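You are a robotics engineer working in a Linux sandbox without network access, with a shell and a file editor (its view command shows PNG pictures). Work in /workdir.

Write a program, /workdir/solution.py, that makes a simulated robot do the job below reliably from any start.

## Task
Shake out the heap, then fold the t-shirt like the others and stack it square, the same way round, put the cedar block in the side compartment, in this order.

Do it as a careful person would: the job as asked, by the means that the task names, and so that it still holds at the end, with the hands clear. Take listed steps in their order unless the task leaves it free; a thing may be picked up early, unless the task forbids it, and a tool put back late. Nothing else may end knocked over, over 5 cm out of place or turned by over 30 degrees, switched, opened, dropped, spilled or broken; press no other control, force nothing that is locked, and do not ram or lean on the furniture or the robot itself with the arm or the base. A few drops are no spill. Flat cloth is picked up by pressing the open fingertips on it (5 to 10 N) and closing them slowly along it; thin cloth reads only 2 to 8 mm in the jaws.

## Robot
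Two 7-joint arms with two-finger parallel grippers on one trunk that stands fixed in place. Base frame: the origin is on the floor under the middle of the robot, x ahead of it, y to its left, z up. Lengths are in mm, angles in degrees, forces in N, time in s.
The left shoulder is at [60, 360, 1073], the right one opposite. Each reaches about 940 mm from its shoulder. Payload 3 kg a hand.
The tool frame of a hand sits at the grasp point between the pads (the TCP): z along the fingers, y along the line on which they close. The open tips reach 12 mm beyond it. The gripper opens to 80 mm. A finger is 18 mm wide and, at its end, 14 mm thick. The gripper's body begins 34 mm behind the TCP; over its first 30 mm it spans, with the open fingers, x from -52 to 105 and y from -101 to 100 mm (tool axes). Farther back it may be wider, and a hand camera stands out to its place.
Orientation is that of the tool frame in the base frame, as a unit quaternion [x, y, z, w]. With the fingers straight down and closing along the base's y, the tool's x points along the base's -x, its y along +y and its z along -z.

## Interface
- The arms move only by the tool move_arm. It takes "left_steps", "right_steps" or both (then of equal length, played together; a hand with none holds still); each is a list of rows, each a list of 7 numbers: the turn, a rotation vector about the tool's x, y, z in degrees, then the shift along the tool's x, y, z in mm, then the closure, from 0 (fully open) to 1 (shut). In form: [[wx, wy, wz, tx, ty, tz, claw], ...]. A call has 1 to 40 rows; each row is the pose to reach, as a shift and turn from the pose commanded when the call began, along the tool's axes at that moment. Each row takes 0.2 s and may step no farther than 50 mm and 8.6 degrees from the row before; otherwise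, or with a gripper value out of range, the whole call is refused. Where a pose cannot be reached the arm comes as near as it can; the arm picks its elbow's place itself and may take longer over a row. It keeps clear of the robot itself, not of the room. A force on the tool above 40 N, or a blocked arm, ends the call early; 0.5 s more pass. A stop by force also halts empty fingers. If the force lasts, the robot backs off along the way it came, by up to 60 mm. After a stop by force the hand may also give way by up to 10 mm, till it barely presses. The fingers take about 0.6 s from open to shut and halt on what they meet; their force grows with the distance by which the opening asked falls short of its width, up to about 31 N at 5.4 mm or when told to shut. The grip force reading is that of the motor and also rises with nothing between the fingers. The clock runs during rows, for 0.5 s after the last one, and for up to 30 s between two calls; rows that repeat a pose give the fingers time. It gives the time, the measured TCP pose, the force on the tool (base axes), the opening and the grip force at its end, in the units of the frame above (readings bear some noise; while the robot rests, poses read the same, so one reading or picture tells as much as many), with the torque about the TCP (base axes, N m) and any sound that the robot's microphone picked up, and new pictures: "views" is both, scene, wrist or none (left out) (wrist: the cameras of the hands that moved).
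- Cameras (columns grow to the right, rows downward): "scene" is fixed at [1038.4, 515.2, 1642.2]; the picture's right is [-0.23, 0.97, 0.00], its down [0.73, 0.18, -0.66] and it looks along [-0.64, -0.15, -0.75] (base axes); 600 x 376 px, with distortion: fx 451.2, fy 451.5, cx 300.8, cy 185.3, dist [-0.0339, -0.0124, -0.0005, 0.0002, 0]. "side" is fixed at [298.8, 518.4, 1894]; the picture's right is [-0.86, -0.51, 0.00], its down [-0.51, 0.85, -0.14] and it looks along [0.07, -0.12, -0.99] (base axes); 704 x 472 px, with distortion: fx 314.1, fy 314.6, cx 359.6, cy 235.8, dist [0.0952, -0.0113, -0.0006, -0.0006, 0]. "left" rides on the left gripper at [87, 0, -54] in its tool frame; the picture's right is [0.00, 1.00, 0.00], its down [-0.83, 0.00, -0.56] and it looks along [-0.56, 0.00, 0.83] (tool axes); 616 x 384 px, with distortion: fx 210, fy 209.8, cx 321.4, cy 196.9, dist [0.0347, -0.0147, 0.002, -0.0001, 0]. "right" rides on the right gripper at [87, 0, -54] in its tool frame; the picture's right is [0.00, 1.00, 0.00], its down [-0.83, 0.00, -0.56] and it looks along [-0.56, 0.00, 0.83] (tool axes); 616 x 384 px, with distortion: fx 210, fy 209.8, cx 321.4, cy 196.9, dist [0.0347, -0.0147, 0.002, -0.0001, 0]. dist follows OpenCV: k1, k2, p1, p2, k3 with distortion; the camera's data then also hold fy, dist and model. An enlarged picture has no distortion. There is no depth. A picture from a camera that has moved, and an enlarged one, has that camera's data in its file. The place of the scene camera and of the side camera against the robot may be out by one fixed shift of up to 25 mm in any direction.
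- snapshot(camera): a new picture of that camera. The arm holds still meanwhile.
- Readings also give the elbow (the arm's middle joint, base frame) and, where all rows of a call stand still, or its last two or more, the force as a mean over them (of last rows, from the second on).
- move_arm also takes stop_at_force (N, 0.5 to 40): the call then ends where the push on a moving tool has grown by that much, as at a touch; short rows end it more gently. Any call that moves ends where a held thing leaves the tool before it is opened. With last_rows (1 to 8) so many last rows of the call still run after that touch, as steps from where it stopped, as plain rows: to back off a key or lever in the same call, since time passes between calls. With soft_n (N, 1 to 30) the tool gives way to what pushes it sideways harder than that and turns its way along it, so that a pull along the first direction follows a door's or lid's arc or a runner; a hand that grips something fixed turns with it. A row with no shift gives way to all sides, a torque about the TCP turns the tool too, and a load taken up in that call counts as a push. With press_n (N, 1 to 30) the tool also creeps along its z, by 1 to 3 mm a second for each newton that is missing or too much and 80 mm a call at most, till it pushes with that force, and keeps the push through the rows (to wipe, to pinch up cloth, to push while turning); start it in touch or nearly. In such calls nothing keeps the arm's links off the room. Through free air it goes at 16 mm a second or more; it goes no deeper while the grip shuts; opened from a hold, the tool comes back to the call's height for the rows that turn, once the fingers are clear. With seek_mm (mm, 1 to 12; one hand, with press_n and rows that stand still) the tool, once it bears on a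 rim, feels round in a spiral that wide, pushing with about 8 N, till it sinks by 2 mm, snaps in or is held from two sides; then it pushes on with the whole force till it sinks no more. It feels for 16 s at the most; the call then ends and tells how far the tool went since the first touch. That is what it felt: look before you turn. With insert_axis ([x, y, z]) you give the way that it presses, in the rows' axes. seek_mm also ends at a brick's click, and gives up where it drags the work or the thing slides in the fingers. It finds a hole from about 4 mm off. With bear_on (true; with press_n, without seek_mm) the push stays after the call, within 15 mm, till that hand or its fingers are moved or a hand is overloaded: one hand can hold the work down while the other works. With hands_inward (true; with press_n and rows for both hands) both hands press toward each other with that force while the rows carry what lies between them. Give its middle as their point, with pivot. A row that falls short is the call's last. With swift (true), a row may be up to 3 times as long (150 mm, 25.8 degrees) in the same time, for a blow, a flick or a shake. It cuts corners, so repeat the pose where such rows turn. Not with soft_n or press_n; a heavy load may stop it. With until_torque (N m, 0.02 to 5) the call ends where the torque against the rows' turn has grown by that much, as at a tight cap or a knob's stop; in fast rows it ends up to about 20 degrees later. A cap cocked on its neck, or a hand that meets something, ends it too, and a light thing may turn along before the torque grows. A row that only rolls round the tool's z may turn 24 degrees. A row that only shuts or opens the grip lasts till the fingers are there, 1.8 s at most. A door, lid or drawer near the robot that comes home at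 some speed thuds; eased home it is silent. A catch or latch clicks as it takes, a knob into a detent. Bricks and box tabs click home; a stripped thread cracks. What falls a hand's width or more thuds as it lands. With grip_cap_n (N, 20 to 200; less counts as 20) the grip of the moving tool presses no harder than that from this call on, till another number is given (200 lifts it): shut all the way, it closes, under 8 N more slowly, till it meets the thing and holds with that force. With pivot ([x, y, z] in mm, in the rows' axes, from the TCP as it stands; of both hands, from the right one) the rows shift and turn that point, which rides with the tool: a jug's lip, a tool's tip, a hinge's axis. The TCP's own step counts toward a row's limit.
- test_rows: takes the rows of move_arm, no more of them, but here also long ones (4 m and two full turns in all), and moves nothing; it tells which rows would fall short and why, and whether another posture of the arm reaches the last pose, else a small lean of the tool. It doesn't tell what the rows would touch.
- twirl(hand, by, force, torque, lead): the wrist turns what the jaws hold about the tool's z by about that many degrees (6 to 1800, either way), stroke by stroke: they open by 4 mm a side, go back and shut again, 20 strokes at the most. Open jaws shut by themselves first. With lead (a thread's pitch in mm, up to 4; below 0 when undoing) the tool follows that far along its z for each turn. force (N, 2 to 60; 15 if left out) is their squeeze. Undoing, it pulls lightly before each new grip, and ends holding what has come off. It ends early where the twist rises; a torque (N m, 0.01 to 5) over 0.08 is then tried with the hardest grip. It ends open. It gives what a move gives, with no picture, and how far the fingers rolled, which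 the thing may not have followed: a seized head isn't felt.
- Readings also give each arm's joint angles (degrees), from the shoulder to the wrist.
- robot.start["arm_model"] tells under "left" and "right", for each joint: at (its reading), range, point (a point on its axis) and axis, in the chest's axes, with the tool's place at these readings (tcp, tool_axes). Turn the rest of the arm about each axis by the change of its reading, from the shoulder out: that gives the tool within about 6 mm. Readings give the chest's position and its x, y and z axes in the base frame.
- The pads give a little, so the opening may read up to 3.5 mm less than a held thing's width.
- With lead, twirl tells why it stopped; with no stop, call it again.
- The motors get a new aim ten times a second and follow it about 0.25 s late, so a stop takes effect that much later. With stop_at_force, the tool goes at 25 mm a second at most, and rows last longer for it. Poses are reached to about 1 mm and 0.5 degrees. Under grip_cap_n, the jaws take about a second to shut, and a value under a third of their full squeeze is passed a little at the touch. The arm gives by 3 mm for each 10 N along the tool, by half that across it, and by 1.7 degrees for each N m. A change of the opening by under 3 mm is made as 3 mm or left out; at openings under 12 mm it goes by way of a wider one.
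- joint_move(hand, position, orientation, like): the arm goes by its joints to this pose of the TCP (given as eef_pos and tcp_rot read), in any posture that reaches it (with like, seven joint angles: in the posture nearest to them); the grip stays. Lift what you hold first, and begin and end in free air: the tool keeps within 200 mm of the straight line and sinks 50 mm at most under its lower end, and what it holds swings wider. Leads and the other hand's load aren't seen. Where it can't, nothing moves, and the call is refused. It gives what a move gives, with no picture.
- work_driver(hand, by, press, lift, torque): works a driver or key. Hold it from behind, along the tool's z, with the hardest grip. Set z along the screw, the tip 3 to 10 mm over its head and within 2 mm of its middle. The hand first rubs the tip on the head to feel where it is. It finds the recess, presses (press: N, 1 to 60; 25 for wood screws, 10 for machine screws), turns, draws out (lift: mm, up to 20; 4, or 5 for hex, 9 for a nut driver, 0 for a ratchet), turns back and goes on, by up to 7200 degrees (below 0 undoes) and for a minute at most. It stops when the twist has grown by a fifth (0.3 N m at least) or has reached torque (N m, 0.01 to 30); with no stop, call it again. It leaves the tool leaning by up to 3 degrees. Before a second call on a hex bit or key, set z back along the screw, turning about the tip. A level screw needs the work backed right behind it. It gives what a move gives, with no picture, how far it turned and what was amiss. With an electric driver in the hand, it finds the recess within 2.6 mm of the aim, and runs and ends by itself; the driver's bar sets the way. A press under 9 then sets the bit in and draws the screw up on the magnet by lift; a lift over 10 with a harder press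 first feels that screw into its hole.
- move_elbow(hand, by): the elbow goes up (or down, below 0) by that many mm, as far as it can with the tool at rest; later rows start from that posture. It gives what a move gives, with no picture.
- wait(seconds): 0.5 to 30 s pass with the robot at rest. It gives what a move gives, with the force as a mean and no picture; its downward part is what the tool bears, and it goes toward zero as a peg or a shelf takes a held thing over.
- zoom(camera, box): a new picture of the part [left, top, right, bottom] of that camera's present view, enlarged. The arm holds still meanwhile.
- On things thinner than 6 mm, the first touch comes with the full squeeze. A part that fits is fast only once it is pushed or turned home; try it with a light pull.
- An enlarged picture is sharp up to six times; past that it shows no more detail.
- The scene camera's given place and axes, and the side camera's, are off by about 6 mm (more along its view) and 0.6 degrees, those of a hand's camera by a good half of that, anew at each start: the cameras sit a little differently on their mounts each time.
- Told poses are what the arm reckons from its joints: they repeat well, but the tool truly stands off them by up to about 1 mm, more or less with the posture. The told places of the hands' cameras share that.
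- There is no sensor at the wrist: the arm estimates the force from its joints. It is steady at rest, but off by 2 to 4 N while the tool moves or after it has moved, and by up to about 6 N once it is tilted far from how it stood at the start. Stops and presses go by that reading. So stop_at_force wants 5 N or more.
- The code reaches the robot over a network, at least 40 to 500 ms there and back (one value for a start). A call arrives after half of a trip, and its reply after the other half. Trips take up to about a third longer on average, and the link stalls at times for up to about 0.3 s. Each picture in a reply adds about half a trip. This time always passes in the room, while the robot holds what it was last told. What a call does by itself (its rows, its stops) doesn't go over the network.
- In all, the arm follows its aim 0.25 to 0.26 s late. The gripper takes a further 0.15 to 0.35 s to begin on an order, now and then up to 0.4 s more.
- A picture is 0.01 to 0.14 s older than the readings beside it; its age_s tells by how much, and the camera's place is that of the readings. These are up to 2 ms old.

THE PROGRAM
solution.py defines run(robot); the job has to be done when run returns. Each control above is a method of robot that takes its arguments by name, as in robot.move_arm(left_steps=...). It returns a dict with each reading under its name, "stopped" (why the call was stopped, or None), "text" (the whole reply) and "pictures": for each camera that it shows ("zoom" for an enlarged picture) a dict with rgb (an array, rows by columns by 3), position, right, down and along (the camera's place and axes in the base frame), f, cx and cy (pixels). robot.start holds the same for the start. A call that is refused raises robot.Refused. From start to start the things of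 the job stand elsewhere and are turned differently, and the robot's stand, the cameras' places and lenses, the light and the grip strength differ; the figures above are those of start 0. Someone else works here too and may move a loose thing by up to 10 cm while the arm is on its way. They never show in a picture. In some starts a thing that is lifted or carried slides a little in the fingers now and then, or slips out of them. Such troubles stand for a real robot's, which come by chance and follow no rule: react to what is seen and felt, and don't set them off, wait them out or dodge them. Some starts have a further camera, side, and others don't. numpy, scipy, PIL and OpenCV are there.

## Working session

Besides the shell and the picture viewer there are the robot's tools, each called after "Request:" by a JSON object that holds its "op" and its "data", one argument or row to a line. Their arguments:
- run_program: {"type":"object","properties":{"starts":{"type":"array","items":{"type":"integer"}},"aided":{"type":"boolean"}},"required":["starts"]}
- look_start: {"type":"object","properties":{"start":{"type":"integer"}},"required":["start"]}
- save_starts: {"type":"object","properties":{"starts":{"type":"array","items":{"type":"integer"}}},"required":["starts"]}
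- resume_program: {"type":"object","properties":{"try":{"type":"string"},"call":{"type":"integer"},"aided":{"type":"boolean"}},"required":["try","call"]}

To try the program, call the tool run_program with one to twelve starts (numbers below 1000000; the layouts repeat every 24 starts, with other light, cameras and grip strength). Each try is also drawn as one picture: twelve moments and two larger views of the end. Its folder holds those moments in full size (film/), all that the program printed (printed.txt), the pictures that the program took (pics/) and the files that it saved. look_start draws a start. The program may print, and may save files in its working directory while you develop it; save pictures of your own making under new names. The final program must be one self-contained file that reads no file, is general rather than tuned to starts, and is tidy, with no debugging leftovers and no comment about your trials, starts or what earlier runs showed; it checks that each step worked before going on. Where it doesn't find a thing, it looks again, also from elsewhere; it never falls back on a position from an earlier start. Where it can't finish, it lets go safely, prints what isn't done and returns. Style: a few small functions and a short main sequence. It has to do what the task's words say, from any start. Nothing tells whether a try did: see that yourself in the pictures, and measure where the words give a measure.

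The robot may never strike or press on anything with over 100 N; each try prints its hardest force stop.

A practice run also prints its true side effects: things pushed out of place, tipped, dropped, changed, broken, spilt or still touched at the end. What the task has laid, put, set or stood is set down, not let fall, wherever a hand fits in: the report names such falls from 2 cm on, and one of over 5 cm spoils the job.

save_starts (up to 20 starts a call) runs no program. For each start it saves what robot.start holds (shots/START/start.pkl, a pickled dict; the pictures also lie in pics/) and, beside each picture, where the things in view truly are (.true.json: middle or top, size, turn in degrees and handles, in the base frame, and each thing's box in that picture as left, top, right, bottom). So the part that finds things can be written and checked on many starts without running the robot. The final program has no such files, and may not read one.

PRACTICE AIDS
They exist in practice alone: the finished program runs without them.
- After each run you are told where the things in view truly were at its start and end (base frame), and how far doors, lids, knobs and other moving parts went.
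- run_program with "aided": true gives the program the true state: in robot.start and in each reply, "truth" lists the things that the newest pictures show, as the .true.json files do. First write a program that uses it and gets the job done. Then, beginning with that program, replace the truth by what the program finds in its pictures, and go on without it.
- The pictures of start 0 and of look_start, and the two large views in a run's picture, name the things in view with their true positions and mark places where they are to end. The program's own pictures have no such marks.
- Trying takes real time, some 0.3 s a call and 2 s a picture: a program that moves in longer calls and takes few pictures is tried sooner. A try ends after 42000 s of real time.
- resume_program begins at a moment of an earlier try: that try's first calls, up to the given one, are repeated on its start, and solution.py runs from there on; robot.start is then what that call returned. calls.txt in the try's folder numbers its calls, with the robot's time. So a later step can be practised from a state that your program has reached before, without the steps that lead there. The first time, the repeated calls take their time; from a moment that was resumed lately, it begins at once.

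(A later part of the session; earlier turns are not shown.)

```bash
cd /workdir; ls; wc -l dev/*.py; cat dev/core.py
```

```text
build.sh
dev
pics
runs
shots
solution.py
start0
tmp
   314 dev/core.py
   277 dev/core_014.py
   282 dev/core_016.py
   314 dev/core_018.py
   286 dev/core_old.py
    48 dev/d1.py
    18 dev/d2.py
    30 dev/dbg.py
    19 dev/e1.py
    28 dev/e2.py
    57 dev/e3.py
    91 dev/e4.py
    43 dev/e5.py
    40 dev/e6.py
    22 dev/e7.py
    48 dev/ex.py
    24 dev/g1.py
   698 dev/job.py
   552 dev/job_014.py
   571 dev/job_016.py
   698 dev/job_018.py
    27 dev/kin.py
    78 dev/lib0.py
    53 dev/p1.py
   218 dev/see.py
   165 dev/see_014.py
   219 dev/see_016.py
   218 dev/see_018.py
    12 dev/w.py
  5450 total
"""Shake out a t-shirt, fold it, stack it on the pile and put the cedar block away.

Lengths are in mm and angles in degrees, in the base frame; heights count from the table top.
A hand's pose is the vector [x, y, z, yaw, lean_x, lean_y, claw]: yaw is the heading in which its
camera looks, and the lean is the level direction in which its fingers point, times their angle
from straight down. A site is [x, y, heading]; a spot is (ahead, leftward) from a site.
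"""
from contextlib import suppress

import cv2
import numpy as np
from scipy import ndimage
from scipy.spatial.transform import Rotation

TABLE = 780.0
TRAY_HEIGHT, TRAY_FLOOR, TRAY_WALL, COMPARTMENT = 22, 5, 146, 113
PILE_HEIGHT, FOLDED_SIZE = 46, np.array([229, 189])
BLOCK = (70, 34, 22)
STRIP_WIDTH, FOLD_LINE, LIFT_GAP, LIFT_TILT, LAYING = 172, 226, 106, 14, (121, -86)
STRIP_AREA, TRAY_AREA = ((-200, 226), (-88, 88)), ((-150, 155), (-150, 150))
PATIENCE_S = 750

HANDS = ("left", "right")
SIDE = {"left": 1, "right": -1}
OTHER = {"left": "right", "right": "left"}
SHOULDER = {h: np.array([60.0, 360.0 * SIDE[h], 1073.0]) for h in HANDS}
MAX_SPAN = 706.0
CAMERA = np.array([87, 0, -54])
HAND_CORNERS = np.array([[x, y, z] for x, w, z in ((-32, 101, -34), (32, 101, -34), (105, 30, -38), (-52, 25, -34))
                         for y in (-w, w)], float)
OPEN, WIDE, PINCH, LOOSE, SHUT = 0.0, 0.15, 0.5, 0.7, 1.0


class Failure(Exception):
    """A step did not work."""


# ---------------------------------------------------------------- geometry

def norm(v):
    return np.linalg.norm(v, axis=-1)


def unit(v):
    return np.asarray(v, float) / np.maximum(norm(v), 1e-9)[..., None]


def way(angle):
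    return np.stack([np.cos(np.radians(angle)), np.sin(np.radians(angle))], -1)


def heading(v):
    return np.degrees(np.arctan2(v[1], v[0]))


def wrap(angle, period=360):
    return (angle + period / 2) % period - period / 2


def above(xy, height):
    return np.array([xy[0], xy[1], TABLE + height])


def places(site, spots):
    """Where a list of spots lies, for one site or for many."""
    spots, angle = np.asarray(spots, float), site[..., 2:]
    return site[..., None, :2] + spots[:, :1] * way(angle) + spots[:, 1:] * way(angle + 90)


def place(site, ahead, aside=0):
    return places(site, [(ahead, aside)])[..., 0, :]


def site_at(site, ahead, aside=0, turn=0):
    return np.concatenate([place(site, ahead, aside), site[..., 2:] + turn], -1)


def spots_of(site, points):
    """(ahead, leftward) of a list of points, from one site or from many."""
    offset = points - site[..., None, :2]
    return [(offset * way(site[..., 2:] + turn)).sum(-1) for turn in (0, 90)]


def spot_of(site, point):
    return np.ravel(spots_of(site, point[None, :2]))


def grid(ahead, aside):
    aheads, asides = (np.linspace(*ends, int(np.ptp(ends) / 30) + 2) for ends in (ahead, aside))
    return [(a, b) for a in aheads for b in asides]


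def outside(site, ahead, aside, points):
    """How far points lie outside a rectangle of spots."""
    a, b = spots_of(site, points)
    return np.max([min(ahead) - a, a - max(ahead), min(aside) - b, b - max(aside)], 0)


# ---------------------------------------------------------------- poses

def pose(point, yaw, lean=(0, 0), claw=OPEN):
    return np.array([*point, yaw, *lean, claw], float)


def shifted(q, by=(0, 0, 0), claw=None):
    return pose(q[:3] + by, q[3], q[4:6], q[6] if claw is None else claw)


def rotation(q):
    lean = cv2.Rodrigues(np.radians([q[5], -q[4], 0.0]))[0]
    (c, s) = way(q[3])
    return lean @ np.array([[-c, -s, 0], [-s, c, 0], [0, 0, -1]])


def radius(hand, point):
    return norm(np.asarray(point)[..., :2] - SHOULDER[hand][:2])


def azimuth(hand, point):
    return heading(point[:2] - SHOULDER[hand][:2])


def span(hand, q):
    """Distance from the shoulder to the wrist's middle."""
    fingers = rotation(q)[:, 2]
    flange = q[:3] - 207 * fingers - SHOULDER[hand]
    along = flange @ fingers
    return np.hypot(along, norm(flange - along * fingers) - 88)


def feasible_yaw(hand, point, yaw):
    """The nearest yaw that the last joint allows."""
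    out = azimuth(hand, point)
    return out + SIDE[hand] * np.clip(SIDE[hand] * (yaw - out), -180, 90)


def posture(hand, q):
    """Joint angles that reach about this pose with the elbow straight up."""
    fingers = rotation(q)[:, 2]
    flange = q[:3] - 207 * fingers - SHOULDER[hand]
    tilt = q[4:6] @ unit(flange[:2])
    wrist = np.array([norm(flange[:2]), flange[2]]) - 88 * way(tilt)
    far = np.clip(norm(wrist), 200, 718)
    upper = 75.4 - heading(wrist) - np.degrees(np.arccos((far ** 2 - 47624) / (653.2 * far)))
    elbow = 206.8 - np.degrees(np.arccos((260960 - far ** 2) / 256577))
    return [-SIDE[hand] * heading(flange), upper, 0, elbow, 0, 180 - upper - elbow + tilt,
            SIDE[hand] * (q[3] - azimuth(hand, q))]


def reaching(hand, point, yaw, floor=0, lean=(0, 0)):
    """The holding pose at a point that leans outward no more than it must, drawn in if it is too far off."""
    out = way(azimuth(hand, point))
    for pull in range(0, 400, 5):
        for angle in range(3, int(45 + (point[2] - TABLE) / 6), 3):
            q = pose(point - [*(out * pull), 0], feasible_yaw(hand, point, yaw), lean + out * angle, SHUT)
            q[2] = max(q[2], TABLE + floor + 8 - (HAND_CORNERS @ rotation(q)[2]).min())
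            if span(hand, q) < MAX_SPAN:
                return q
    raise Failure("a place is out of reach")


def gripping(hand, point, closing, yaw_wish, twist=90, tilts=range(-36, 25, 3)):
    """The pose whose fingertips come down level at a point and close along a heading, give or take a twist."""
    options = []
    for off in range(-twist, twist + 1, 10):
        for yaw in wrap(closing + 90, 180) + off + np.arange(-360, 361, 180):
            for tilt in tilts if abs(feasible_yaw(hand, point, yaw) - yaw) < 10 else ():
                q = pose(point, yaw, way(yaw) * tilt, PINCH)
                strain = max(span(hand, q) - MAX_SPAN, 0)
                if strain < 12:
                    options.append((2 * abs(off) + abs(tilt) + 0.4 * abs(wrap(yaw - yaw_wish)) + 5 * strain, q))
    if not options:
        raise Failure("a place to grip is out of reach")
    return min(options, key=lambda option: option[0])[1]


def viewing(hand, target, height, yaw=None):
    """The pose whose camera looks at a point from as nearly overhead as the arm reaches."""
    out = way(azimuth(hand, target))
    yaw = azimuth(hand, target) if yaw is None else feasible_yaw(hand, target, yaw)
    for back in range(int(min(radius(hand, target) - 400, 0)), 900, 15):
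        q = pose((0, 0, 0), yaw, out * np.degrees(np.arctan2(back, height)) - 21 * way(yaw))
        q[:3] = target + [*(-out * back), height] - rotation(q) @ CAMERA
        if span(hand, q) < MAX_SPAN - 15:
            return q
    raise Failure("a place is too far off to look at")


# ---------------------------------------------------------------- motion

def rows_between(start, stop, step):
    """Rows from one pose of each hand to another; they are short where a hand comes down near the table."""
    change, shares = stop - start, np.linspace(0, 1, 100)
    size = np.maximum(norm(change[:, :3]), 5.7 * (abs(change[:, 3]) + norm(change[:, 4:6])) * min(step / 30, 1)).max()
    low = np.maximum(TABLE + 75 - start[:, 2] - shares[:, None] * change[:, 2], 0).max(1)
    count = shares * size / step + (np.maximum.accumulate(low) - low[0]) / 25
    rows = start + np.interp(np.linspace(0, count[-1], int(count[-1]) + 2)[1:], count, shares)[:, None, None] * change
    rows[:, :, 6] = stop[:, 6]
    return list(rows)


class Arms:
    """The robot, moved through lists of poses."""

    def __init__(self, robot):
        self.robot, self.reply = robot, robot.start
        self.claw = dict.fromkeys(HANDS, OPEN)
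        self.lens = {h: self.photo(h) for h in HANDS}

    def call(self, control, **arguments):
        try:
            return getattr(self.robot, control)(**arguments)
        except self.robot.Refused as refusal:
            raise Failure(refusal) from None

    def __getitem__(self, hand):
        """The hand's measured pose."""
        point = np.array(self.reply[hand + "_eef_pos"], float)
        axes = Rotation.from_quat(self.reply[hand + "_tcp_rot"]).as_matrix()
        lean = unit(axes[:2, 2]) * np.degrees(np.arctan2(norm(axes[:2, 2]), -axes[2, 2]))
        upright = rotation(pose(point, 0, lean)).T @ axes
        guess = azimuth(hand, point) + SIDE[hand] * self.reply[hand + "_joint angles"][6]
        return pose(point, guess + wrap(-heading(upright[:, 0]) - guess), lean, self.claw[hand])

    def opening(self, hand):
        return self.reply[hand + "_opening"]

    def holds(self, hand, least=0.35):
        return self.claw[hand] == SHUT and self.opening(hand) > least

    def grip(self, hands, claw):
        """Open or shut the fingers and move nothing else."""
        self.reply = self.call("move_arm", **{h + "_steps": [[0, 0, 0, 0, 0, 0, claw]] for h in hands})
        self.claw.update(dict.fromkeys(hands, claw))

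    def play(self, paths, **options):
        """Run equally long lists of up to 40 poses, one a row. Returns why they were stopped, if so."""
        steps = {}
        for hand, path in paths.items():
            now = self[hand]
            axes = rotation(now)
            steps[hand + "_steps"] = [[*Rotation.from_matrix(axes.T @ rotation(q)).as_rotvec(degrees=True).tolist(),
                                       *((q[:3] - now[:3]) @ axes).tolist(), float(q[6])] for q in path]
        self.reply = self.call("move_arm", **steps, **options)
        self.claw.update({hand: path[-1][6] for hand, path in paths.items()})
        return self.reply["stopped"]

    def part_elbows(self):
        """If the arms have just been in each other's way, swing the elbows outward. Returns whether they were."""
        cramped = "other arm" in self.reply["text"]
        for hand in HANDS if cramped else ():
            aside = SIDE[hand] * spot_of(np.array([*SHOULDER[hand][:2], azimuth(hand, self[hand])]), np.array(self.reply[hand + "_elbow"]))[1]
            note("elbow", hand, round(aside))
            if aside < 130:
                with suppress(Failure):
                    self.reply = self.call("move_elbow", hand=hand, by=-25)
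        return cramped

    def move(self, goals, step=45.0, **options):
        """Take each hand through its list of poses, all in step. Returns True if a touch ended the move."""
        hands = list(goals)
        stops = np.stack([goals[h] for h in hands], 1)
        if step > 48:
            options["swift"] = True
        for _ in range(6):
            rows, legs = [np.array([self[h] for h in hands])], []
            for leg, stop in enumerate(stops):
                rows += rows_between(rows[-1], stop, step)
                legs += [leg] * (len(rows) - 1 - len(legs))
            rows = np.array(rows[1:41])
            stopped = self.play(dict(zip(hands, rows.swapaxes(0, 1))), **options)
            if not self.part_elbows() and stopped:
                if "stop_at_force" in options:
                    return True
                raise Failure(stopped)
            miss = norm(np.concatenate([rows, stops[-1:]])[:, :, :4] - [self[h][:4] for h in hands]).max(1)
            if miss[-1] < 10 and len(legs) <= 40:
                return False
            stops = stops[legs[np.argmin(miss[:-1])]:]
        raise Failure("an arm could not get where it was to go")

    def go(self, hand, q):
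        """Take an empty hand to a pose in free air, by the joints if it has to turn far or its elbow has sunk."""
        if self[hand][2] < TABLE + 100:
            self.move({hand: [shifted(self[hand], (0, 0, 100))]})
        joints = self.reply[hand + "_joint angles"]
        if abs(q[3] - self[hand][3]) > 70 or abs(joints[2] * np.sin(np.radians(joints[1]))) > 12:
            with suppress(Failure):
                self.reply = self.call("joint_move", hand=hand, position=q[:3].tolist(), like=[float(a) for a in posture(hand, q)],
                                       orientation=Rotation.from_matrix(rotation(q)).as_quat().tolist())
                if norm(self[hand][:3] - q[:3]) < 10 and self.claw[hand] == q[6]:
                    return
        self.move({hand: [q]}, step=90)

    def let_go(self, hands):
        """Open the fingers a little, and fully once they are clear."""
        self.grip(hands, LOOSE)
        clear = {h: shifted(self[h], (0, 0, 15) - 45 * rotation(self[h])[:, 2]) for h in hands}
        self.move({h: [q, shifted(q, (0, 0, 70), OPEN)] for h, q in clear.items()})

    def photo(self, hand, centre=None, size=0):
        """A picture from a hand's camera, enlarged round a circle if one is given."""
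        if centre is None:
            return self.call("snapshot", camera=hand)["pictures"][hand]
        q = self[hand]
        axes = rotation(q)
        camera = dict(self.lens[hand], position=q[:3] + axes @ CAMERA,
                      right=axes[:, 1], down=axes @ [-0.83, 0, -0.56], along=axes @ [-0.56, 0, 0.83])
        pixels = project(camera, [centre + [*(way(a) * size), 0] for a in range(0, 360, 30)])
        frame = np.array(camera["rgb"].shape[1::-1])
        half = frame * np.clip((np.ptp(pixels, axis=0) / frame).max(), 0.17, 1) / 2
        middle = np.clip((pixels.min(0) + pixels.max(0)) / 2, half, frame - half)
        box = np.round([*(middle - half), *(middle + half)]).astype(int).tolist()
        return self.call("zoom", camera=hand, box=box)["pictures"]["zoom"]
```

```bash
cd /workdir; cat dev/see.py
```

```text
# ---------------------------------------------------------------- seeing

def project(picture, points):
    """Pixel places of points in a picture; far outside it for those behind the camera."""
    ray = np.asarray(points, float) - picture["position"]
    depth = np.maximum(ray @ picture["along"], 1e-3)
    x, y = ray @ picture["right"] / depth, ray @ picture["down"] / depth
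    k1, k2, p1, p2 = picture.get("dist", (0, 0, 0, 0))[:4]
    r = np.minimum(x * x + y * y, 3.2)
    gain = 1 + k1 * r + k2 * r * r
    x, y = x * gain + 2 * p1 * x * y + p2 * (r + 2 * x * x), y * gain + p1 * (r + 2 * y * y) + 2 * p2 * x * y
    return np.stack([picture["cx"] + picture["f"] * x, picture["cy"] + picture.get("fy", picture["f"]) * y], -1)


class Plan:
    """A picture seen square from above, on a level plane: columns run along x, rows along y."""

    def __init__(self, picture, centre, half_size, cell=2.0):
        counts = np.int32(np.ones(2) * half_size / cell)
        self.cell = cell
        self.xy = centre[:2] + cell * np.stack(np.meshgrid(*(np.arange(-n, n + 1) for n in counts)), -1)
        pixels = project(picture, np.dstack([self.xy, np.full(self.xy.shape[:2], centre[2])])).astype(np.float32)
        self.seen = ((pixels > 1) & (pixels < np.array(picture["rgb"].shape[1::-1]) - 2)).all(-1)
        self.rgb = np.float32(cv2.remap(picture["rgb"], pixels, None, cv2.INTER_LINEAR, borderMode=cv2.BORDER_REPLICATE))
        red, green, blue = np.moveaxis(cv2.GaussianBlur(self.rgb, (0, 0), 0.8) + 6, -1, 0)
        self.tint = np.log(green * green / (red * blue))
        self.yellow = self.seen & (self.tint > 0.28) & (red >= green) & (red > 40)
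        self.red = self.seen & (self.tint < -0.25) & (red > 1.45 * green)
        self.wood = (self.seen & (abs(self.tint - 0.04) < 0.22) & (red > 55) & (green > 1.02 * blue)
                     & (red > 1.08 * green) & (red < 2 * green))

    def shade(self, scale):
        """Brightness against the surroundings within so many mm."""
        log = np.log(self.rgb.mean(-1) + 6)
        return np.clip(log - cv2.GaussianBlur(log, (0, 0), scale / self.cell), -0.2, 0.2) * self.seen

    def edges(self):
        """How sharply the colour changes, as a share of itself in a mm."""
        log = cv2.GaussianBlur(np.log(self.rgb + 12), (0, 0), 0.7)
        return np.hypot(*np.gradient(log, axis=(0, 1))).max(-1) / self.cell

    def value(self, image, points):
        cells = (points - self.xy[0, 0]) / self.cell
        return ndimage.map_coordinates(image, [cells[..., 1], cells[..., 0]], order=1, mode="nearest")

    def mean(self, image, pattern, reach, angle):
        """The mean of an image round each cell, weighed by pattern(ahead, leftward), which reaches so many mm."""
        cells = int(reach / self.cell)
        offsets = np.stack(np.meshgrid(*[np.arange(-cells, cells + 1) * self.cell] * 2), -1)
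        weights = np.float32(pattern(offsets @ way(angle), offsets @ way(angle + 90)))
        return cv2.filter2D(np.float32(image), -1, weights / np.abs(weights).sum(), borderType=cv2.BORDER_CONSTANT)

    def match(self, score, angles, allowed):
        """The highest of the images score(angle) on the allowed cells, and its site."""
        best = (-np.inf, np.zeros(3))
        for angle in angles:
            scores = np.where(allowed, score(angle), -np.inf)
            at = np.unravel_index(np.argmax(scores), scores.shape)
            if scores[at] > best[0]:
                best = (scores[at], np.array([*self.xy[at], angle]))
        return best


def largest(mask, trim=1):
    """The largest patch of a mask, without specks."""
    labels, _ = ndimage.label(ndimage.binary_opening(mask, iterations=trim))
    return labels == 1 + np.argmax(np.bincount(labels.ravel(), minlength=2)[1:])


def convex_hull(mask):
    if not mask.any():
        raise Failure("the table is not to be seen")
    return cv2.fillConvexPoly(np.zeros(mask.shape, np.uint8), cv2.convexHull(cv2.findNonZero(np.uint8(mask))), 1) > 0


def bare_wood(plan):
    """Where a picture shows bare table top: smooth wood that is brighter and warmer than the floor."""
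    red, wood = plan.rgb[..., 0], plan.wood & (plan.edges() < 0.017)
    if wood.any():
        wood = ndimage.binary_opening(wood & (red > 0.6 * np.percentile(red[wood], 80)), iterations=2)
    labels, _ = ndimage.label(wood)
    size = np.bincount(labels.ravel())
    warmth = np.bincount(labels.ravel(), (wood * (red - plan.rgb[..., 2])).ravel()) / size
    return wood & (warmth > 0.62 * warmth[size > 2000].max())[labels]


def distance_inside(mask, cell):
    return (ndimage.distance_transform_edt(mask) - ndimage.distance_transform_edt(~mask)) * cell


def oblong(points, angle):
    """The site of the smallest rectangle round points, along the side that is nearest to a heading."""
    middle, _, turn = cv2.minAreaRect(np.float32(points))
    return np.array([*middle, angle + wrap(turn - angle, 90)])


def stripe(distance, width):
    """Weights for a stripe against its two sides."""
    return (1 - (distance / width) ** 2) * np.exp(-(distance / width) ** 2 / 2)


def collar_pattern(ahead, aside):
    """The darker, ribbed band of the front neckline, about the middle of the neck."""
    slope = 104 * aside / 56 ** 2
    return -stripe((ahead + 50 - 52 * (aside / 56) ** 2) / np.hypot(1, slope), 7) * (ahead < -14)


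def shirt_pattern(ahead, aside):
    """The body of a flat shirt, collar ahead, against its surroundings; the sleeves may lie anyhow."""
    top = 205 - 0.27 * abs(abs(aside) - 57)
    out = np.max([abs(aside) - 150, -200 - ahead, ahead - top], 0)
    sleeve = (abs(aside) > 150) & (ahead > 35) & (ahead < top)
    return np.where(out < 0, 1, np.where(sleeve, 0.1, -1.5 * (out < 45)))


def tray_pattern(ahead, aside):
    """The tray's bright rim and the wall of its side compartment, which lies ahead."""
    return (stripe(np.maximum(abs(ahead), abs(aside)) - TRAY_WALL, 4)
            + stripe(ahead - 2 * COMPARTMENT + TRAY_WALL, 4) * (abs(aside) < 135))


class Cloth:
    """The shirt as a picture shows it round a place."""

    def __init__(self, picture, centre, size):
        self.plan = plan = Plan(picture, centre, size, 1.5)
        self.mask = ndimage.binary_fill_holes(largest(plan.yellow, 3))
        if self.mask.sum() < 900:
            raise Failure("the shirt is not where it was")
        edge = max(cv2.findContours(np.uint8(self.mask), cv2.RETR_EXTERNAL, cv2.CHAIN_APPROX_NONE)[0], key=len)[:, 0]
        self.points, self.outline = plan.xy[self.mask], plan.xy[edge[:, 1], edge[:, 0]]

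    def inside(self, point, size=28):
        """A place for the fingers just inside a point of the outline."""
        return self.points[norm(self.points - point) < size].mean(0)

    def neck(self, near):
        """The site between the two peaks of the collar, heading out of the notch that they flank."""
        hull, sites = np.sort(cv2.convexHull(np.float32(self.outline), returnPoints=False).ravel()), []
        for first, last in zip(hull, np.roll(hull, -1)):
            bay = np.roll(self.outline, -first, 0)[:(last - first) % len(self.outline) + 1]
            site = np.array([*(bay[0] + bay[-1]) / 2, heading(bay[-1] - bay[0]) + 90])
            if 65 < norm(bay[-1] - bay[0]) < 140 and spots_of(site, bay)[0].min() < -6 and norm(site[:2] - near) < 75:
                sites.append(site)
        if not sites:
            raise Failure("the collar does not show")
        return min(sites, key=lambda site: norm(site[:2] - near))

    def edges(self, site, stations):
        """How far to the right and left the shirt reaches at some distances ahead of a site."""
        ahead, aside = spots_of(site, self.points)
        bands = [aside[abs(ahead - station) < 8] for station in stations]
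        return np.array([np.percentile(band, (1, 99)) if len(band) else (0, 0) for band in bands])


def front_band(picture, neck):
    """How plainly the deep, dark neckline of a shirt's front shows behind the neck."""
    plan = Plan(picture, above(neck, 6), 120, 1.5)
    log = np.log(plan.rgb.mean(-1) + 6)
    dark = cv2.GaussianBlur(log, (0, 0), 2.7) - cv2.GaussianBlur(log, (0, 0), 0.8)
    arc = way(np.arange(-60, 61, 3))
    scores = [max(np.median(plan.value(dark, places(neck, arc * (-depth, width) + (0, shift))))
               for width in (40, 45, 50, 55) for shift in (-6, 0, 6)) for depth in range(42, 74, 2)]
    note("band", np.int32(1000 * np.array(scores)))
    return max(scores)


def find_collar(picture, near, angles, colour="yellow"):
    """How plainly a front neckline shows near a point, and its site."""
    plan = Plan(picture, near, 130, 1.5)
    image = plan.shade(15) * ndimage.binary_erosion(ndimage.binary_closing(getattr(plan, colour), iterations=3), iterations=4)
    return plan.match(lambda a: plan.mean(image, collar_pattern, 80, a), angles, norm(plan.xy - near[:2]) < 40)


def find_flat_shirt(picture, near):
    """How well a flat shirt fits what lies round a point, from -1 to 1, and its site."""
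    plan = Plan(picture, near, 420, 5)
    image = np.where(largest(plan.yellow), 1, -1)
    return plan.match(lambda a: plan.mean(image, shirt_pattern, 320, a), range(0, 360, 3), norm(plan.xy - near[:2]) < 120)


def find_tray(picture, near, angles):
    """The tray's site, heading for its side compartment."""
    plan = Plan(picture, above(near, TRAY_HEIGHT), 340)
    image = plan.shade(12)
    for _ in range(2):
        score, site = plan.match(lambda a: plan.mean(image, tray_pattern, 230, a), angles, norm(plan.xy - near[:2]) < 150)
        angles = site[2] + np.arange(-2, 2.1, 0.5)
    note("tray", round(score, 3), site)
    if score < 0.06:
        raise Failure("the tray is not where it was")
    return site


def find_pile(picture, tray):
    """The site of the pile's top shirt, heading for its collar."""
    plan = Plan(picture, above(tray, PILE_HEIGHT - 6), 240, 1.5)
    points = plan.xy[largest(plan.red, 3)]
    if len(points) < 9000:
        raise Failure("the pile is not on the tray")
    ends = [oblong(points, tray[2] + turn) for turn in (90, -90)]
    return max(ends, key=lambda end: find_collar(picture, above(place(end, 92), PILE_HEIGHT - 6), [end[2]], "red")[0])


def find_block(plan, allowed, angles):
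    """How much like the block the likest thing is, and its site: a reddish, wooden oblong with an edge all round."""
    edge, redness = np.minimum(plan.edges() * 25, 1), np.clip(-plan.tint, -0.2, 0.15)

    def score(angle):
        def mean(image, zone):
            return plan.mean(image, lambda a, b: zone(a, b, np.maximum(abs(a) - BLOCK[0] / 2, abs(b) - BLOCK[1] / 2)), 55, angle)
        sides = [mean(edge, lambda a, b, out: np.exp(-(out / 2.5) ** 2) * (norm(np.dstack([(a - x) / 30, (b - y) / 14])) < 1))
                 for x, y in ((45, 0), (-45, 0), (0, 17), (0, -17))]
        return ((np.min(sides, 0) + np.mean(sides, 0)) / 2 - 2 * mean(edge + ~plan.wood, lambda a, b, out: out < -6)
                + 3 * (mean(redness, lambda a, b, out: out < -3) - mean(redness, lambda a, b, out: abs(out - 9) < 5)))
    return plan.match(score, angles, allowed & (ndimage.distance_transform_edt(plan.wood) * plan.cell > 9))
```

```bash
cd /workdir; sed -n 1,360p dev/job.py
```

```text
# ---------------------------------------------------------------- the table

class Bench:
    """What is known of the table and the things on it, and the arms that work there.

    `corner` is the site of a hem corner of the shirt, and `hanger` that of a place to lift it by so that
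    the wanted corner hangs lowest; both head out of the cloth, and are None while they are not known.
    """

    def __init__(self, arms, nearer):
        self.arms, self.corner, self.hanger = arms, None, None
        self.rest = {h: viewing(h, above((640 - nearer, (400 - nearer) * SIDE[h]), 0), 480, 0) for h in HANDS}
        self.lookouts = {"left": pose(self.rest["left"][:3], 85, 5 * way(85)), "right": viewing("right", above((680, 0), 0), 480, 0)}
        self.look_round()
        self.map_table()
        pile = self.patch("red")
        hand = nearest_hand(pile)
        self.rest[hand] = viewing(hand, above(pile, 0), 440)
        self.photograph(self.rest)
        self.map_table()
        pile = self.patch("red")
        picture = arms.photo(hand, above(pile, TRAY_HEIGHT), 260)
        self.home = self.tray = find_tray(picture, pile, range(0, 360, 3))
        pile = find_pile(picture, self.tray)
        self.pile_spot = (*spot_of(self.tray, pile), wrap(pile[2] - self.tray[2]))
        self.shirt, self.block = self.patch("yellow"), self.likeliest_block()
        self.map_room()
        note("bench", self.home, pile, self.shirt, self.block)

    def photograph(self, poses):
        self.arms.move({h: [q] for h, q in poses.items()}, step=100)
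        self.pictures += [self.arms.photo(h) for h in poses]
        self.plans = [Plan(picture, above((500, 100), 0), (700, 1200), 4) for picture in self.pictures]

    def look_round(self):
        """Take new pictures of the whole table from several places."""
        self.pictures = []
        for hand in reversed(HANDS):
            self.withdraw(hand)
        for poses in (self.rest, self.lookouts):
            self.photograph(poses)

    def map_table(self):
        """Work out where the table top lies and where it is bare."""
        self.plan = self.plans[0]
        self.near = np.minimum(*(radius(h, self.plan.xy) for h in HANDS)) < 950
        bare = np.any([bare_wood(plan) for plan in self.plans], 0)
        heap = max((largest(plan.yellow & self.near, 6) for plan in self.plans), key=np.sum)
        labels, _ = ndimage.label(bare)
        overlap = np.bincount(labels[bare & convex_hull(largest(bare) | heap)], minlength=labels.max() + 1)
        self.bare = bare & ((overlap > 0.2 * np.bincount(labels.ravel())) | (overlap > 1000))[labels]
        self.inland = distance_inside(convex_hull(self.bare), self.plan.cell)

    def patch(self, colour):
        """The middle of the largest patch of a colour on the table within reach."""
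        patches = [largest(getattr(plan, colour) & self.near & (self.inland > -100), 6) for plan in self.plans]
        patches = [self.plan.xy[p].mean(0) for p in patches if p.sum() > max(0.6 * max(map(np.sum, patches)), 600)]
        if not patches:
            raise Failure(f"no {colour} shirt is to be seen")
        return np.median(patches, 0)

    def likeliest_block(self):
        finds = []
        for picture in self.pictures:
            plan = Plan(picture, above((600, 100), BLOCK[2]), (400, 800), 3.5)
            allowed = (self.depth(plan.xy) > 10) & (norm(plan.xy - picture["position"][:2]) < 550)
            finds.append(find_block(plan, allowed & (outside(self.tray, *TRAY_AREA, plan.xy) > 12), range(0, 180, 10)))
        note("blocks", *[(round(float(s), 2), site) for s, site in finds])
        return max(finds, key=lambda find: sum(max(s, 0) for s, site in finds if norm(site[:2] - find[1][:2]) < 25) + find[0])[1]

    def map_room(self):
        """Work out how far each place is from the things that stay; the heap and the tray do not count."""
        xy = self.plan.xy
        heap = np.sum([plan.yellow for plan in self.plans], 0) >= 0.5 * np.maximum(np.sum([plan.seen for plan in self.plans], 0), 1)
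        heap = ndimage.binary_dilation(largest(heap & (norm(xy - self.shirt) < 250)), iterations=6)
        taken = (self.inland > 12) & ~self.bare & ~heap & (outside(self.home, *TRAY_AREA, xy) > 30)
        taken = ndimage.binary_opening(taken) | (outside(self.block, (-35, 35), (-17, 17), xy) < 4)
        self.clear = distance_inside(~taken, self.plan.cell)

    def depth(self, points):
        """How far points lie inside the table's edge."""
        return self.plan.value(self.inland, points)

    def room(self, points, tray=True):
        """How far points lie from other things; an overlap counts fourfold."""
        room = self.plan.value(self.clear, points)
        for site in (self.home, self.tray) if tray else ():
            room = np.minimum(room, outside(site, *TRAY_AREA, points))
        return np.minimum(room, 4 * room)

    def level(self, point):
        """The height of the cloth at a point: on the table or on the pile."""
        return 8 + PILE_HEIGHT * (outside(self.tray, *TRAY_AREA, point[None, :2])[0] < -15)

    def hindrance(self, hand, points, level):
        """By how much points are too far off, too near the table's edge or too near other things to be gripped."""
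        shortfalls = radius(hand, points) - 812, 25 - self.depth(points), 45 - self.room(points, tray=level < TRAY_HEIGHT)
        return np.maximum(shortfalls, 0).max(0)

    def pile(self, tray):
        return site_at(tray, *self.pile_spot)

    def withdraw(self, hand):
        if not self.arms.holds(hand) and norm(self.arms[hand][:3] - self.rest[hand][:3]) > 20:
            self.arms.go(hand, self.rest[hand])

    def look(self, point, size, height, hand=None):
        """An enlarged picture of a circle round a point, from above."""
        hand = hand or min(HANDS, key=lambda h: norm(self.rest[h][:2] - point[:2]))
        self.withdraw(OTHER[hand])
        with suppress(Failure):
            self.arms.go(hand, viewing(hand, above(point, height), max(300, 1.7 * size)))
        return self.arms.photo(hand, above(point, height), size)


def nearest_hand(point):
    return min(HANDS, key=lambda h: radius(h, point))


def study_table(arms):
    for nearer in (0, 60):
        with suppress(Failure):
            return Bench(arms, nearer)
    return Bench(arms, 120)


# ---------------------------------------------------------------- choosing where to work

def best_sites(margins, count=1):
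    """The sites that keep all of margins(*sites) widest."""
    random = np.random.default_rng(0)
    sites = random.uniform([250, -800, -180], [950, 900, 180], (4000 * count ** 2, count, 3))
    for spread in 0.8 ** np.arange(16):
        narrowest = np.array([m.reshape(len(sites), -1).min(1) for m in margins(*sites.swapaxes(0, 1))])
        order = np.argsort(np.logaddexp.reduce(-narrowest / 12, 0))[:80]
        best, margin = sites[order[0]], narrowest[:, order[0]]
        sites = np.vstack([sites[order], np.repeat(sites[order], 12, 0) + random.normal(size=(960, count, 3)) * spread * [60, 60, 20]])
    note("site", best.ravel(), np.round(margin).astype(int))
    return best


def reach(hand, points, limit, least=380):
    """How far points lie within a hand's reach, and not too near either shoulder."""
    return np.min([limit - radius(hand, points), radius(hand, points) - least, radius(OTHER[hand], points) - 235], 0)


def apart(left, right):
    """How far each of two hands at these points keeps to its own side of the other's arm."""
    margins = []
    for hand, own, other in (("left", left, right), ("right", right, left)):
        out, offset = unit(own - SHOULDER[hand][:2]), other - own
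        margins.append(SIDE[hand] * (offset[..., 0] * out[..., 1] - offset[..., 1] * out[..., 0])
                       + np.maximum((offset * out).sum(-1), 0))
    return np.minimum(*margins)


def plan_trail(bench, holder, taker, hang, low):
    """Where one hand can draw the shirt out, rather to the right, for a hand to take its trailing tip."""
    run, held_up = hang - low + 30, low > 100

    def margins(site):
        tip, end = places(site, [(10, 0), (50 if held_up else 130, 0)]), place(site, run)
        yield from (reach(holder, site[..., :2], 900), reach(holder, end, 900 if held_up else 855), reach(taker, tip, 810))
        yield from (bench.room(places(site, grid((-45 if held_up else -20, run), (-70, 70)))), bench.depth(tip) - 50)
        yield bench.depth(end) + (60 if held_up else -30)
        yield norm(places(site, [(0, 0), (run, 0)]) - bench.rest[OTHER[holder]][:2]) - 260
        yield apart(tip[..., 0, :], end) - 120 if held_up else 100 - 70 * way(site[..., 2])[..., 1]
    return best_sites(margins)[0]


def plan_spread(bench, side, gap, run, cloth, pinches):
    """Where both hands can lay the shirt down along a site, the left one on the given side of it."""
    def margins(site):
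        tracks = {h: places(site, [(0, side * SIDE[h] * gap / 2), (run, side * SIDE[h] * gap / 2)]) for h in HANDS}
        yield from (reach(h, tracks[h], np.array([915, 900 if run < 300 else 865])) for h in HANDS)
        yield from (apart(*tracks.values()) - 120, bench.room(places(site, cloth)), bench.depth(places(site, cloth)) + 60)
        for hand, spot in pinches.items():
            yield from (reach(hand, place(site, *spot), 810), bench.depth(place(site, *spot)) - 35)
    return best_sites(margins)[0]


def tray_margins(bench, tray, strip):
    """The margins of a site for the tray: a free way there, firm support, and the pile within reach of both hands."""
    points = places(tray, grid(*TRAY_AREA))
    for share in (0, 0.25, 0.5, 0.75):
        on_its_way = points + share * (places(bench.home, grid(*TRAY_AREA)) - points)
        yield np.minimum(bench.room(on_its_way, tray=False), 2 * outside(strip, *STRIP_AREA, on_its_way))
    yield 2 * outside(tray, *TRAY_AREA, places(strip, grid(*STRIP_AREA)))
    yield from (3 * (bench.depth(tray[..., :2]) - 68), 3 * (62 - abs(wrap(tray[..., 2] - bench.home[2]))))
    yield reach(nearest_hand(bench.home), place(tray, TRAY_WALL), 780, 320)
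    laying = {h: places(bench.pile(tray), [(ahead, SIDE[h] * LIFT_GAP / 2) for ahead in LAYING]) for h in HANDS}
    yield from (reach(h, laying[h], np.array([925, 900])) for h in HANDS)
    yield apart(*laying.values()) - 30


def plan_strip(bench):
    """Where to fold the strip, so that the tray can come near enough to take it."""
    def margins(strip, tray):
        points = places(strip, grid(*STRIP_AREA))
        yield from (bench.room(points), (bench.depth(points) + 110) / 2.5)
        yield 2 * (bench.depth(places(strip, [(0, -55), (0, 55), (200, -55), (200, 55)])) - 25)
        folding = {h: places(strip, [(195 * SIDE[h], 85), (195 * SIDE[h], -110)]) for h in HANDS}
        lifting = {h: place(strip, 0, 103 * SIDE[h]) for h in HANDS}
        for h in HANDS:
            yield from (reach(h, folding[h], np.array([870, 922]), 330), 1.5 * reach(h, lifting[h], 795))
        yield from (apart(*folding.values()) - 90, apart(*lifting.values()) - 80)
        yield from tray_margins(bench, tray, strip)
    return best_sites(margins, 2)[0]


# ---------------------------------------------------------------- handling cloth

def pinch(arms, poses, thickness=1.5):
    """Press the open fingertips on cloth and close them along it; once more if they catch less than a thickness."""
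    for hand, q in poses.items():
        arms.go(hand, shifted(q, -130 * rotation(q)[:, 2]))
    for push, least in ((8, thickness), (10, 0.6)):
        arms.move({h: [q] for h, q in poses.items()}, step=35)
        if any(arms[h][2] > q[2] + 7 for h, q in poses.items()):
            raise Failure("a finger came down on something hard")
        start = min(q[6] for q in poses.values())
        claws = [start, *np.linspace(start, SHUT, round(11 - 10 * start)), SHUT]
        if arms.play({h: [shifted(arms[h], (*way(q[3]) * 0.6 * (row % 2), 0), claw) for row, claw in enumerate(claws)]
                      for h, q in poses.items()}, press_n=push):
            arms.part_elbows()
            arms.grip(poses, SHUT)
        poses = {h: q for h, q in poses.items() if not arms.holds(h, least)}
        if not poses:
            return
        arms.grip(poses, start)
        arms.move({h: [shifted(q, (0, 0, 15))] for h, q in poses.items()})
    raise Failure("the fingers caught no cloth")


def check_hold(arms, hands):
    if not all(arms.holds(h) for h in hands):
        raise Failure("the shirt slipped from the fingers")


def shake(arms, hands):
    arms.move({h: [shifted(arms[h], (0, 0, -90 * low)) for low in (1, 1, 0, 0) * 2] for h in hands}, step=100)
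    check_hold(arms, hands)


def held_line(arms):
    """The middle between the hands, the heading from the right one to the left one, and their distance."""
    left, right = arms["left"][:3], arms["right"][:3]
    return (left + right)[:2] / 2, heading(left - right), norm(left - right)


def carry(arms, stops, across, gap, floor=0, tilt=0, **options):
    """Move both hands through (middle, height) stops, a gap apart along the heading `across`."""
    here, now, _ = held_line(arms)
    turn = wrap(across - now)
    height = (arms["left"][2] + arms["right"][2]) / 2 - TABLE
    shares = np.linspace(0, 1, int(abs(turn) / 20) + 2)[1:]
    stops = ([(here + s * (stops[0][0] - here), height + s * (stops[0][1] - height), s * turn) for s in shares]
             + [(middle, height, turn) for middle, height in stops[1:]])
    goals = {h: [] for h in HANDS}
    for middle, height, turned in stops:
        outward = {h: SIDE[h] * way(now + turned) for h in HANDS}
        for _ in range(3):
            points = {h: above(middle + outward[h] * gap / 2, height) for h in HANDS}
            poses = {h: reaching(h, points[h], arms[h][3] + turned, floor, -tilt * outward[h]) for h in HANDS}
            middle = middle + sum(poses[h][:2] - points[h][:2] for h in HANDS)
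        for h in HANDS:
            goals[h].append(poses[h])
    arms.move(goals, **options)
    check_hold(arms, HANDS)


def hang_out(arms, middle, across, height, shortest, longest):
    """Raise what both hands hold, bring it over a place, pull it taut and shake it. Returns the hands' gap."""
    here, now, gap = held_line(arms)
    gap = min(gap, longest - 40)
    carry(arms, [(here, height)], now, gap - 10)
    carry(arms, [(middle, height)], across, gap - 10)
    carry(arms, [(middle, height)], across, longest, stop_at_force=5)
    note("taut", round(gap), round(held_line(arms)[2]))
    gap = held_line(arms)[2] - 10
    carry(arms, [(middle, height)], across, gap)
    if gap < shortest:
        arms.let_go(["right"])
        raise Failure("the hands hold the shirt by the wrong places")
    shake(arms, HANDS)
    return gap


def lay_down(arms, site, side, lengths, hang, low):
    """Shake the shirt between both hands and lay it down along a site, its lower edge first."""
    across = site[2] + 90 * side
    gap = hang_out(arms, place(site, (hang - low) / 2), across, hang + 105, *lengths)
    carry(arms, [(site[:2], hang + 10)] + [(site[:2], hang)] * 2 + [(place(site, hang - low), low)], across, gap - 5, step=35)


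def trail(bench, hand, taker, hang, low):
    """Lift the shirt with one hand, shake it, and draw it out so that its lowest tip trails. Returns the tip's site."""
    arms, site = bench.arms, plan_trail(bench, hand, taker, hang, low)
    bench.withdraw(OTHER[hand])
    arms.move({hand: [reaching(hand, above(arms[hand], 570), arms[hand][3])]})
    shake(arms, [hand])
    yaw = azimuth(hand, site)
    arms.move({hand: [reaching(hand, above(site, height), yaw) for height in (540, hang, hang)]})
    arms.move({hand: [reaching(hand, above(place(site, hang - low + 30), low), yaw)]}, step=35)
    bench.shirt = place(site, hang / 2)
    check_hold(arms, [hand])
    return site_at(site, 50 if low > 100 else 110, turn=180)


def put_down(bench, hand, hang=480):
    """Shake the shirt with the hand that holds it, lay it down and let go. Returns the site of its lowest tip."""
    tip = trail(bench, hand, "right", hang, 30)
    bench.arms.let_go([hand])
    return tip


def take_edge(bench, hand, site, lane=200):
    """Pinch the shirt just inside its foremost point in a lane along a site; farther in if that catches nothing."""
    level = bench.level(site)
    for size in (32, 55):
        cloth = Cloth(bench.look(site, 200, level, hand), above(site, level), 300)
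        bench.shirt = cloth.points.mean(0)
        ahead, aside = spots_of(site, cloth.outline)
        edge = cloth.outline[np.argmax(ahead - 2 * np.maximum(abs(aside) - lane, 0) - 3 * bench.hindrance(hand, cloth.outline, level))]
        point = cloth.inside(edge, size)
        note("tip", hand, point, size, bench.hindrance(hand, edge[None], level))
        out = azimuth(hand, point)
        closing = 90 + (out if size < 40 else heading(edge - point))
        with suppress(Failure):
            return pinch(bench.arms, {hand: gripping(hand, above(point, level + 16), closing, out)})
    raise Failure("the edge of the shirt could not be picked up")


def hand_for(point):
    return "right" if radius("right", point) < 800 else nearest_hand(point)


def locate_shirt(bench):
    """The points that the shirt covers, seen from above it."""
    for _ in range(4):
        level, before = bench.level(bench.shirt) + 17, bench.shirt
        try:
            points = Cloth(bench.look(before, 300, level, hand_for(before)), above(before, level), 420).points
        except Failure:
            bench.look_round()
            bench.shirt = bench.patch("yellow")
            continue
        bench.shirt = points.mean(0)
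        if norm(before - bench.shirt) < 150:
            return points
    raise Failure("the shirt does not stay where it is seen")


def grab_heap(bench):
    """Take hold of the shirt by its middle. Returns the hand, and how far the shirt will hang down from it."""
    arms, points = bench.arms, locate_shirt(bench)
    hand, level = hand_for(bench.shirt), bench.level(bench.shirt)
    point = points[np.argmin(norm(points - bench.shirt) + 5 * bench.hindrance(hand, points, level))]
```

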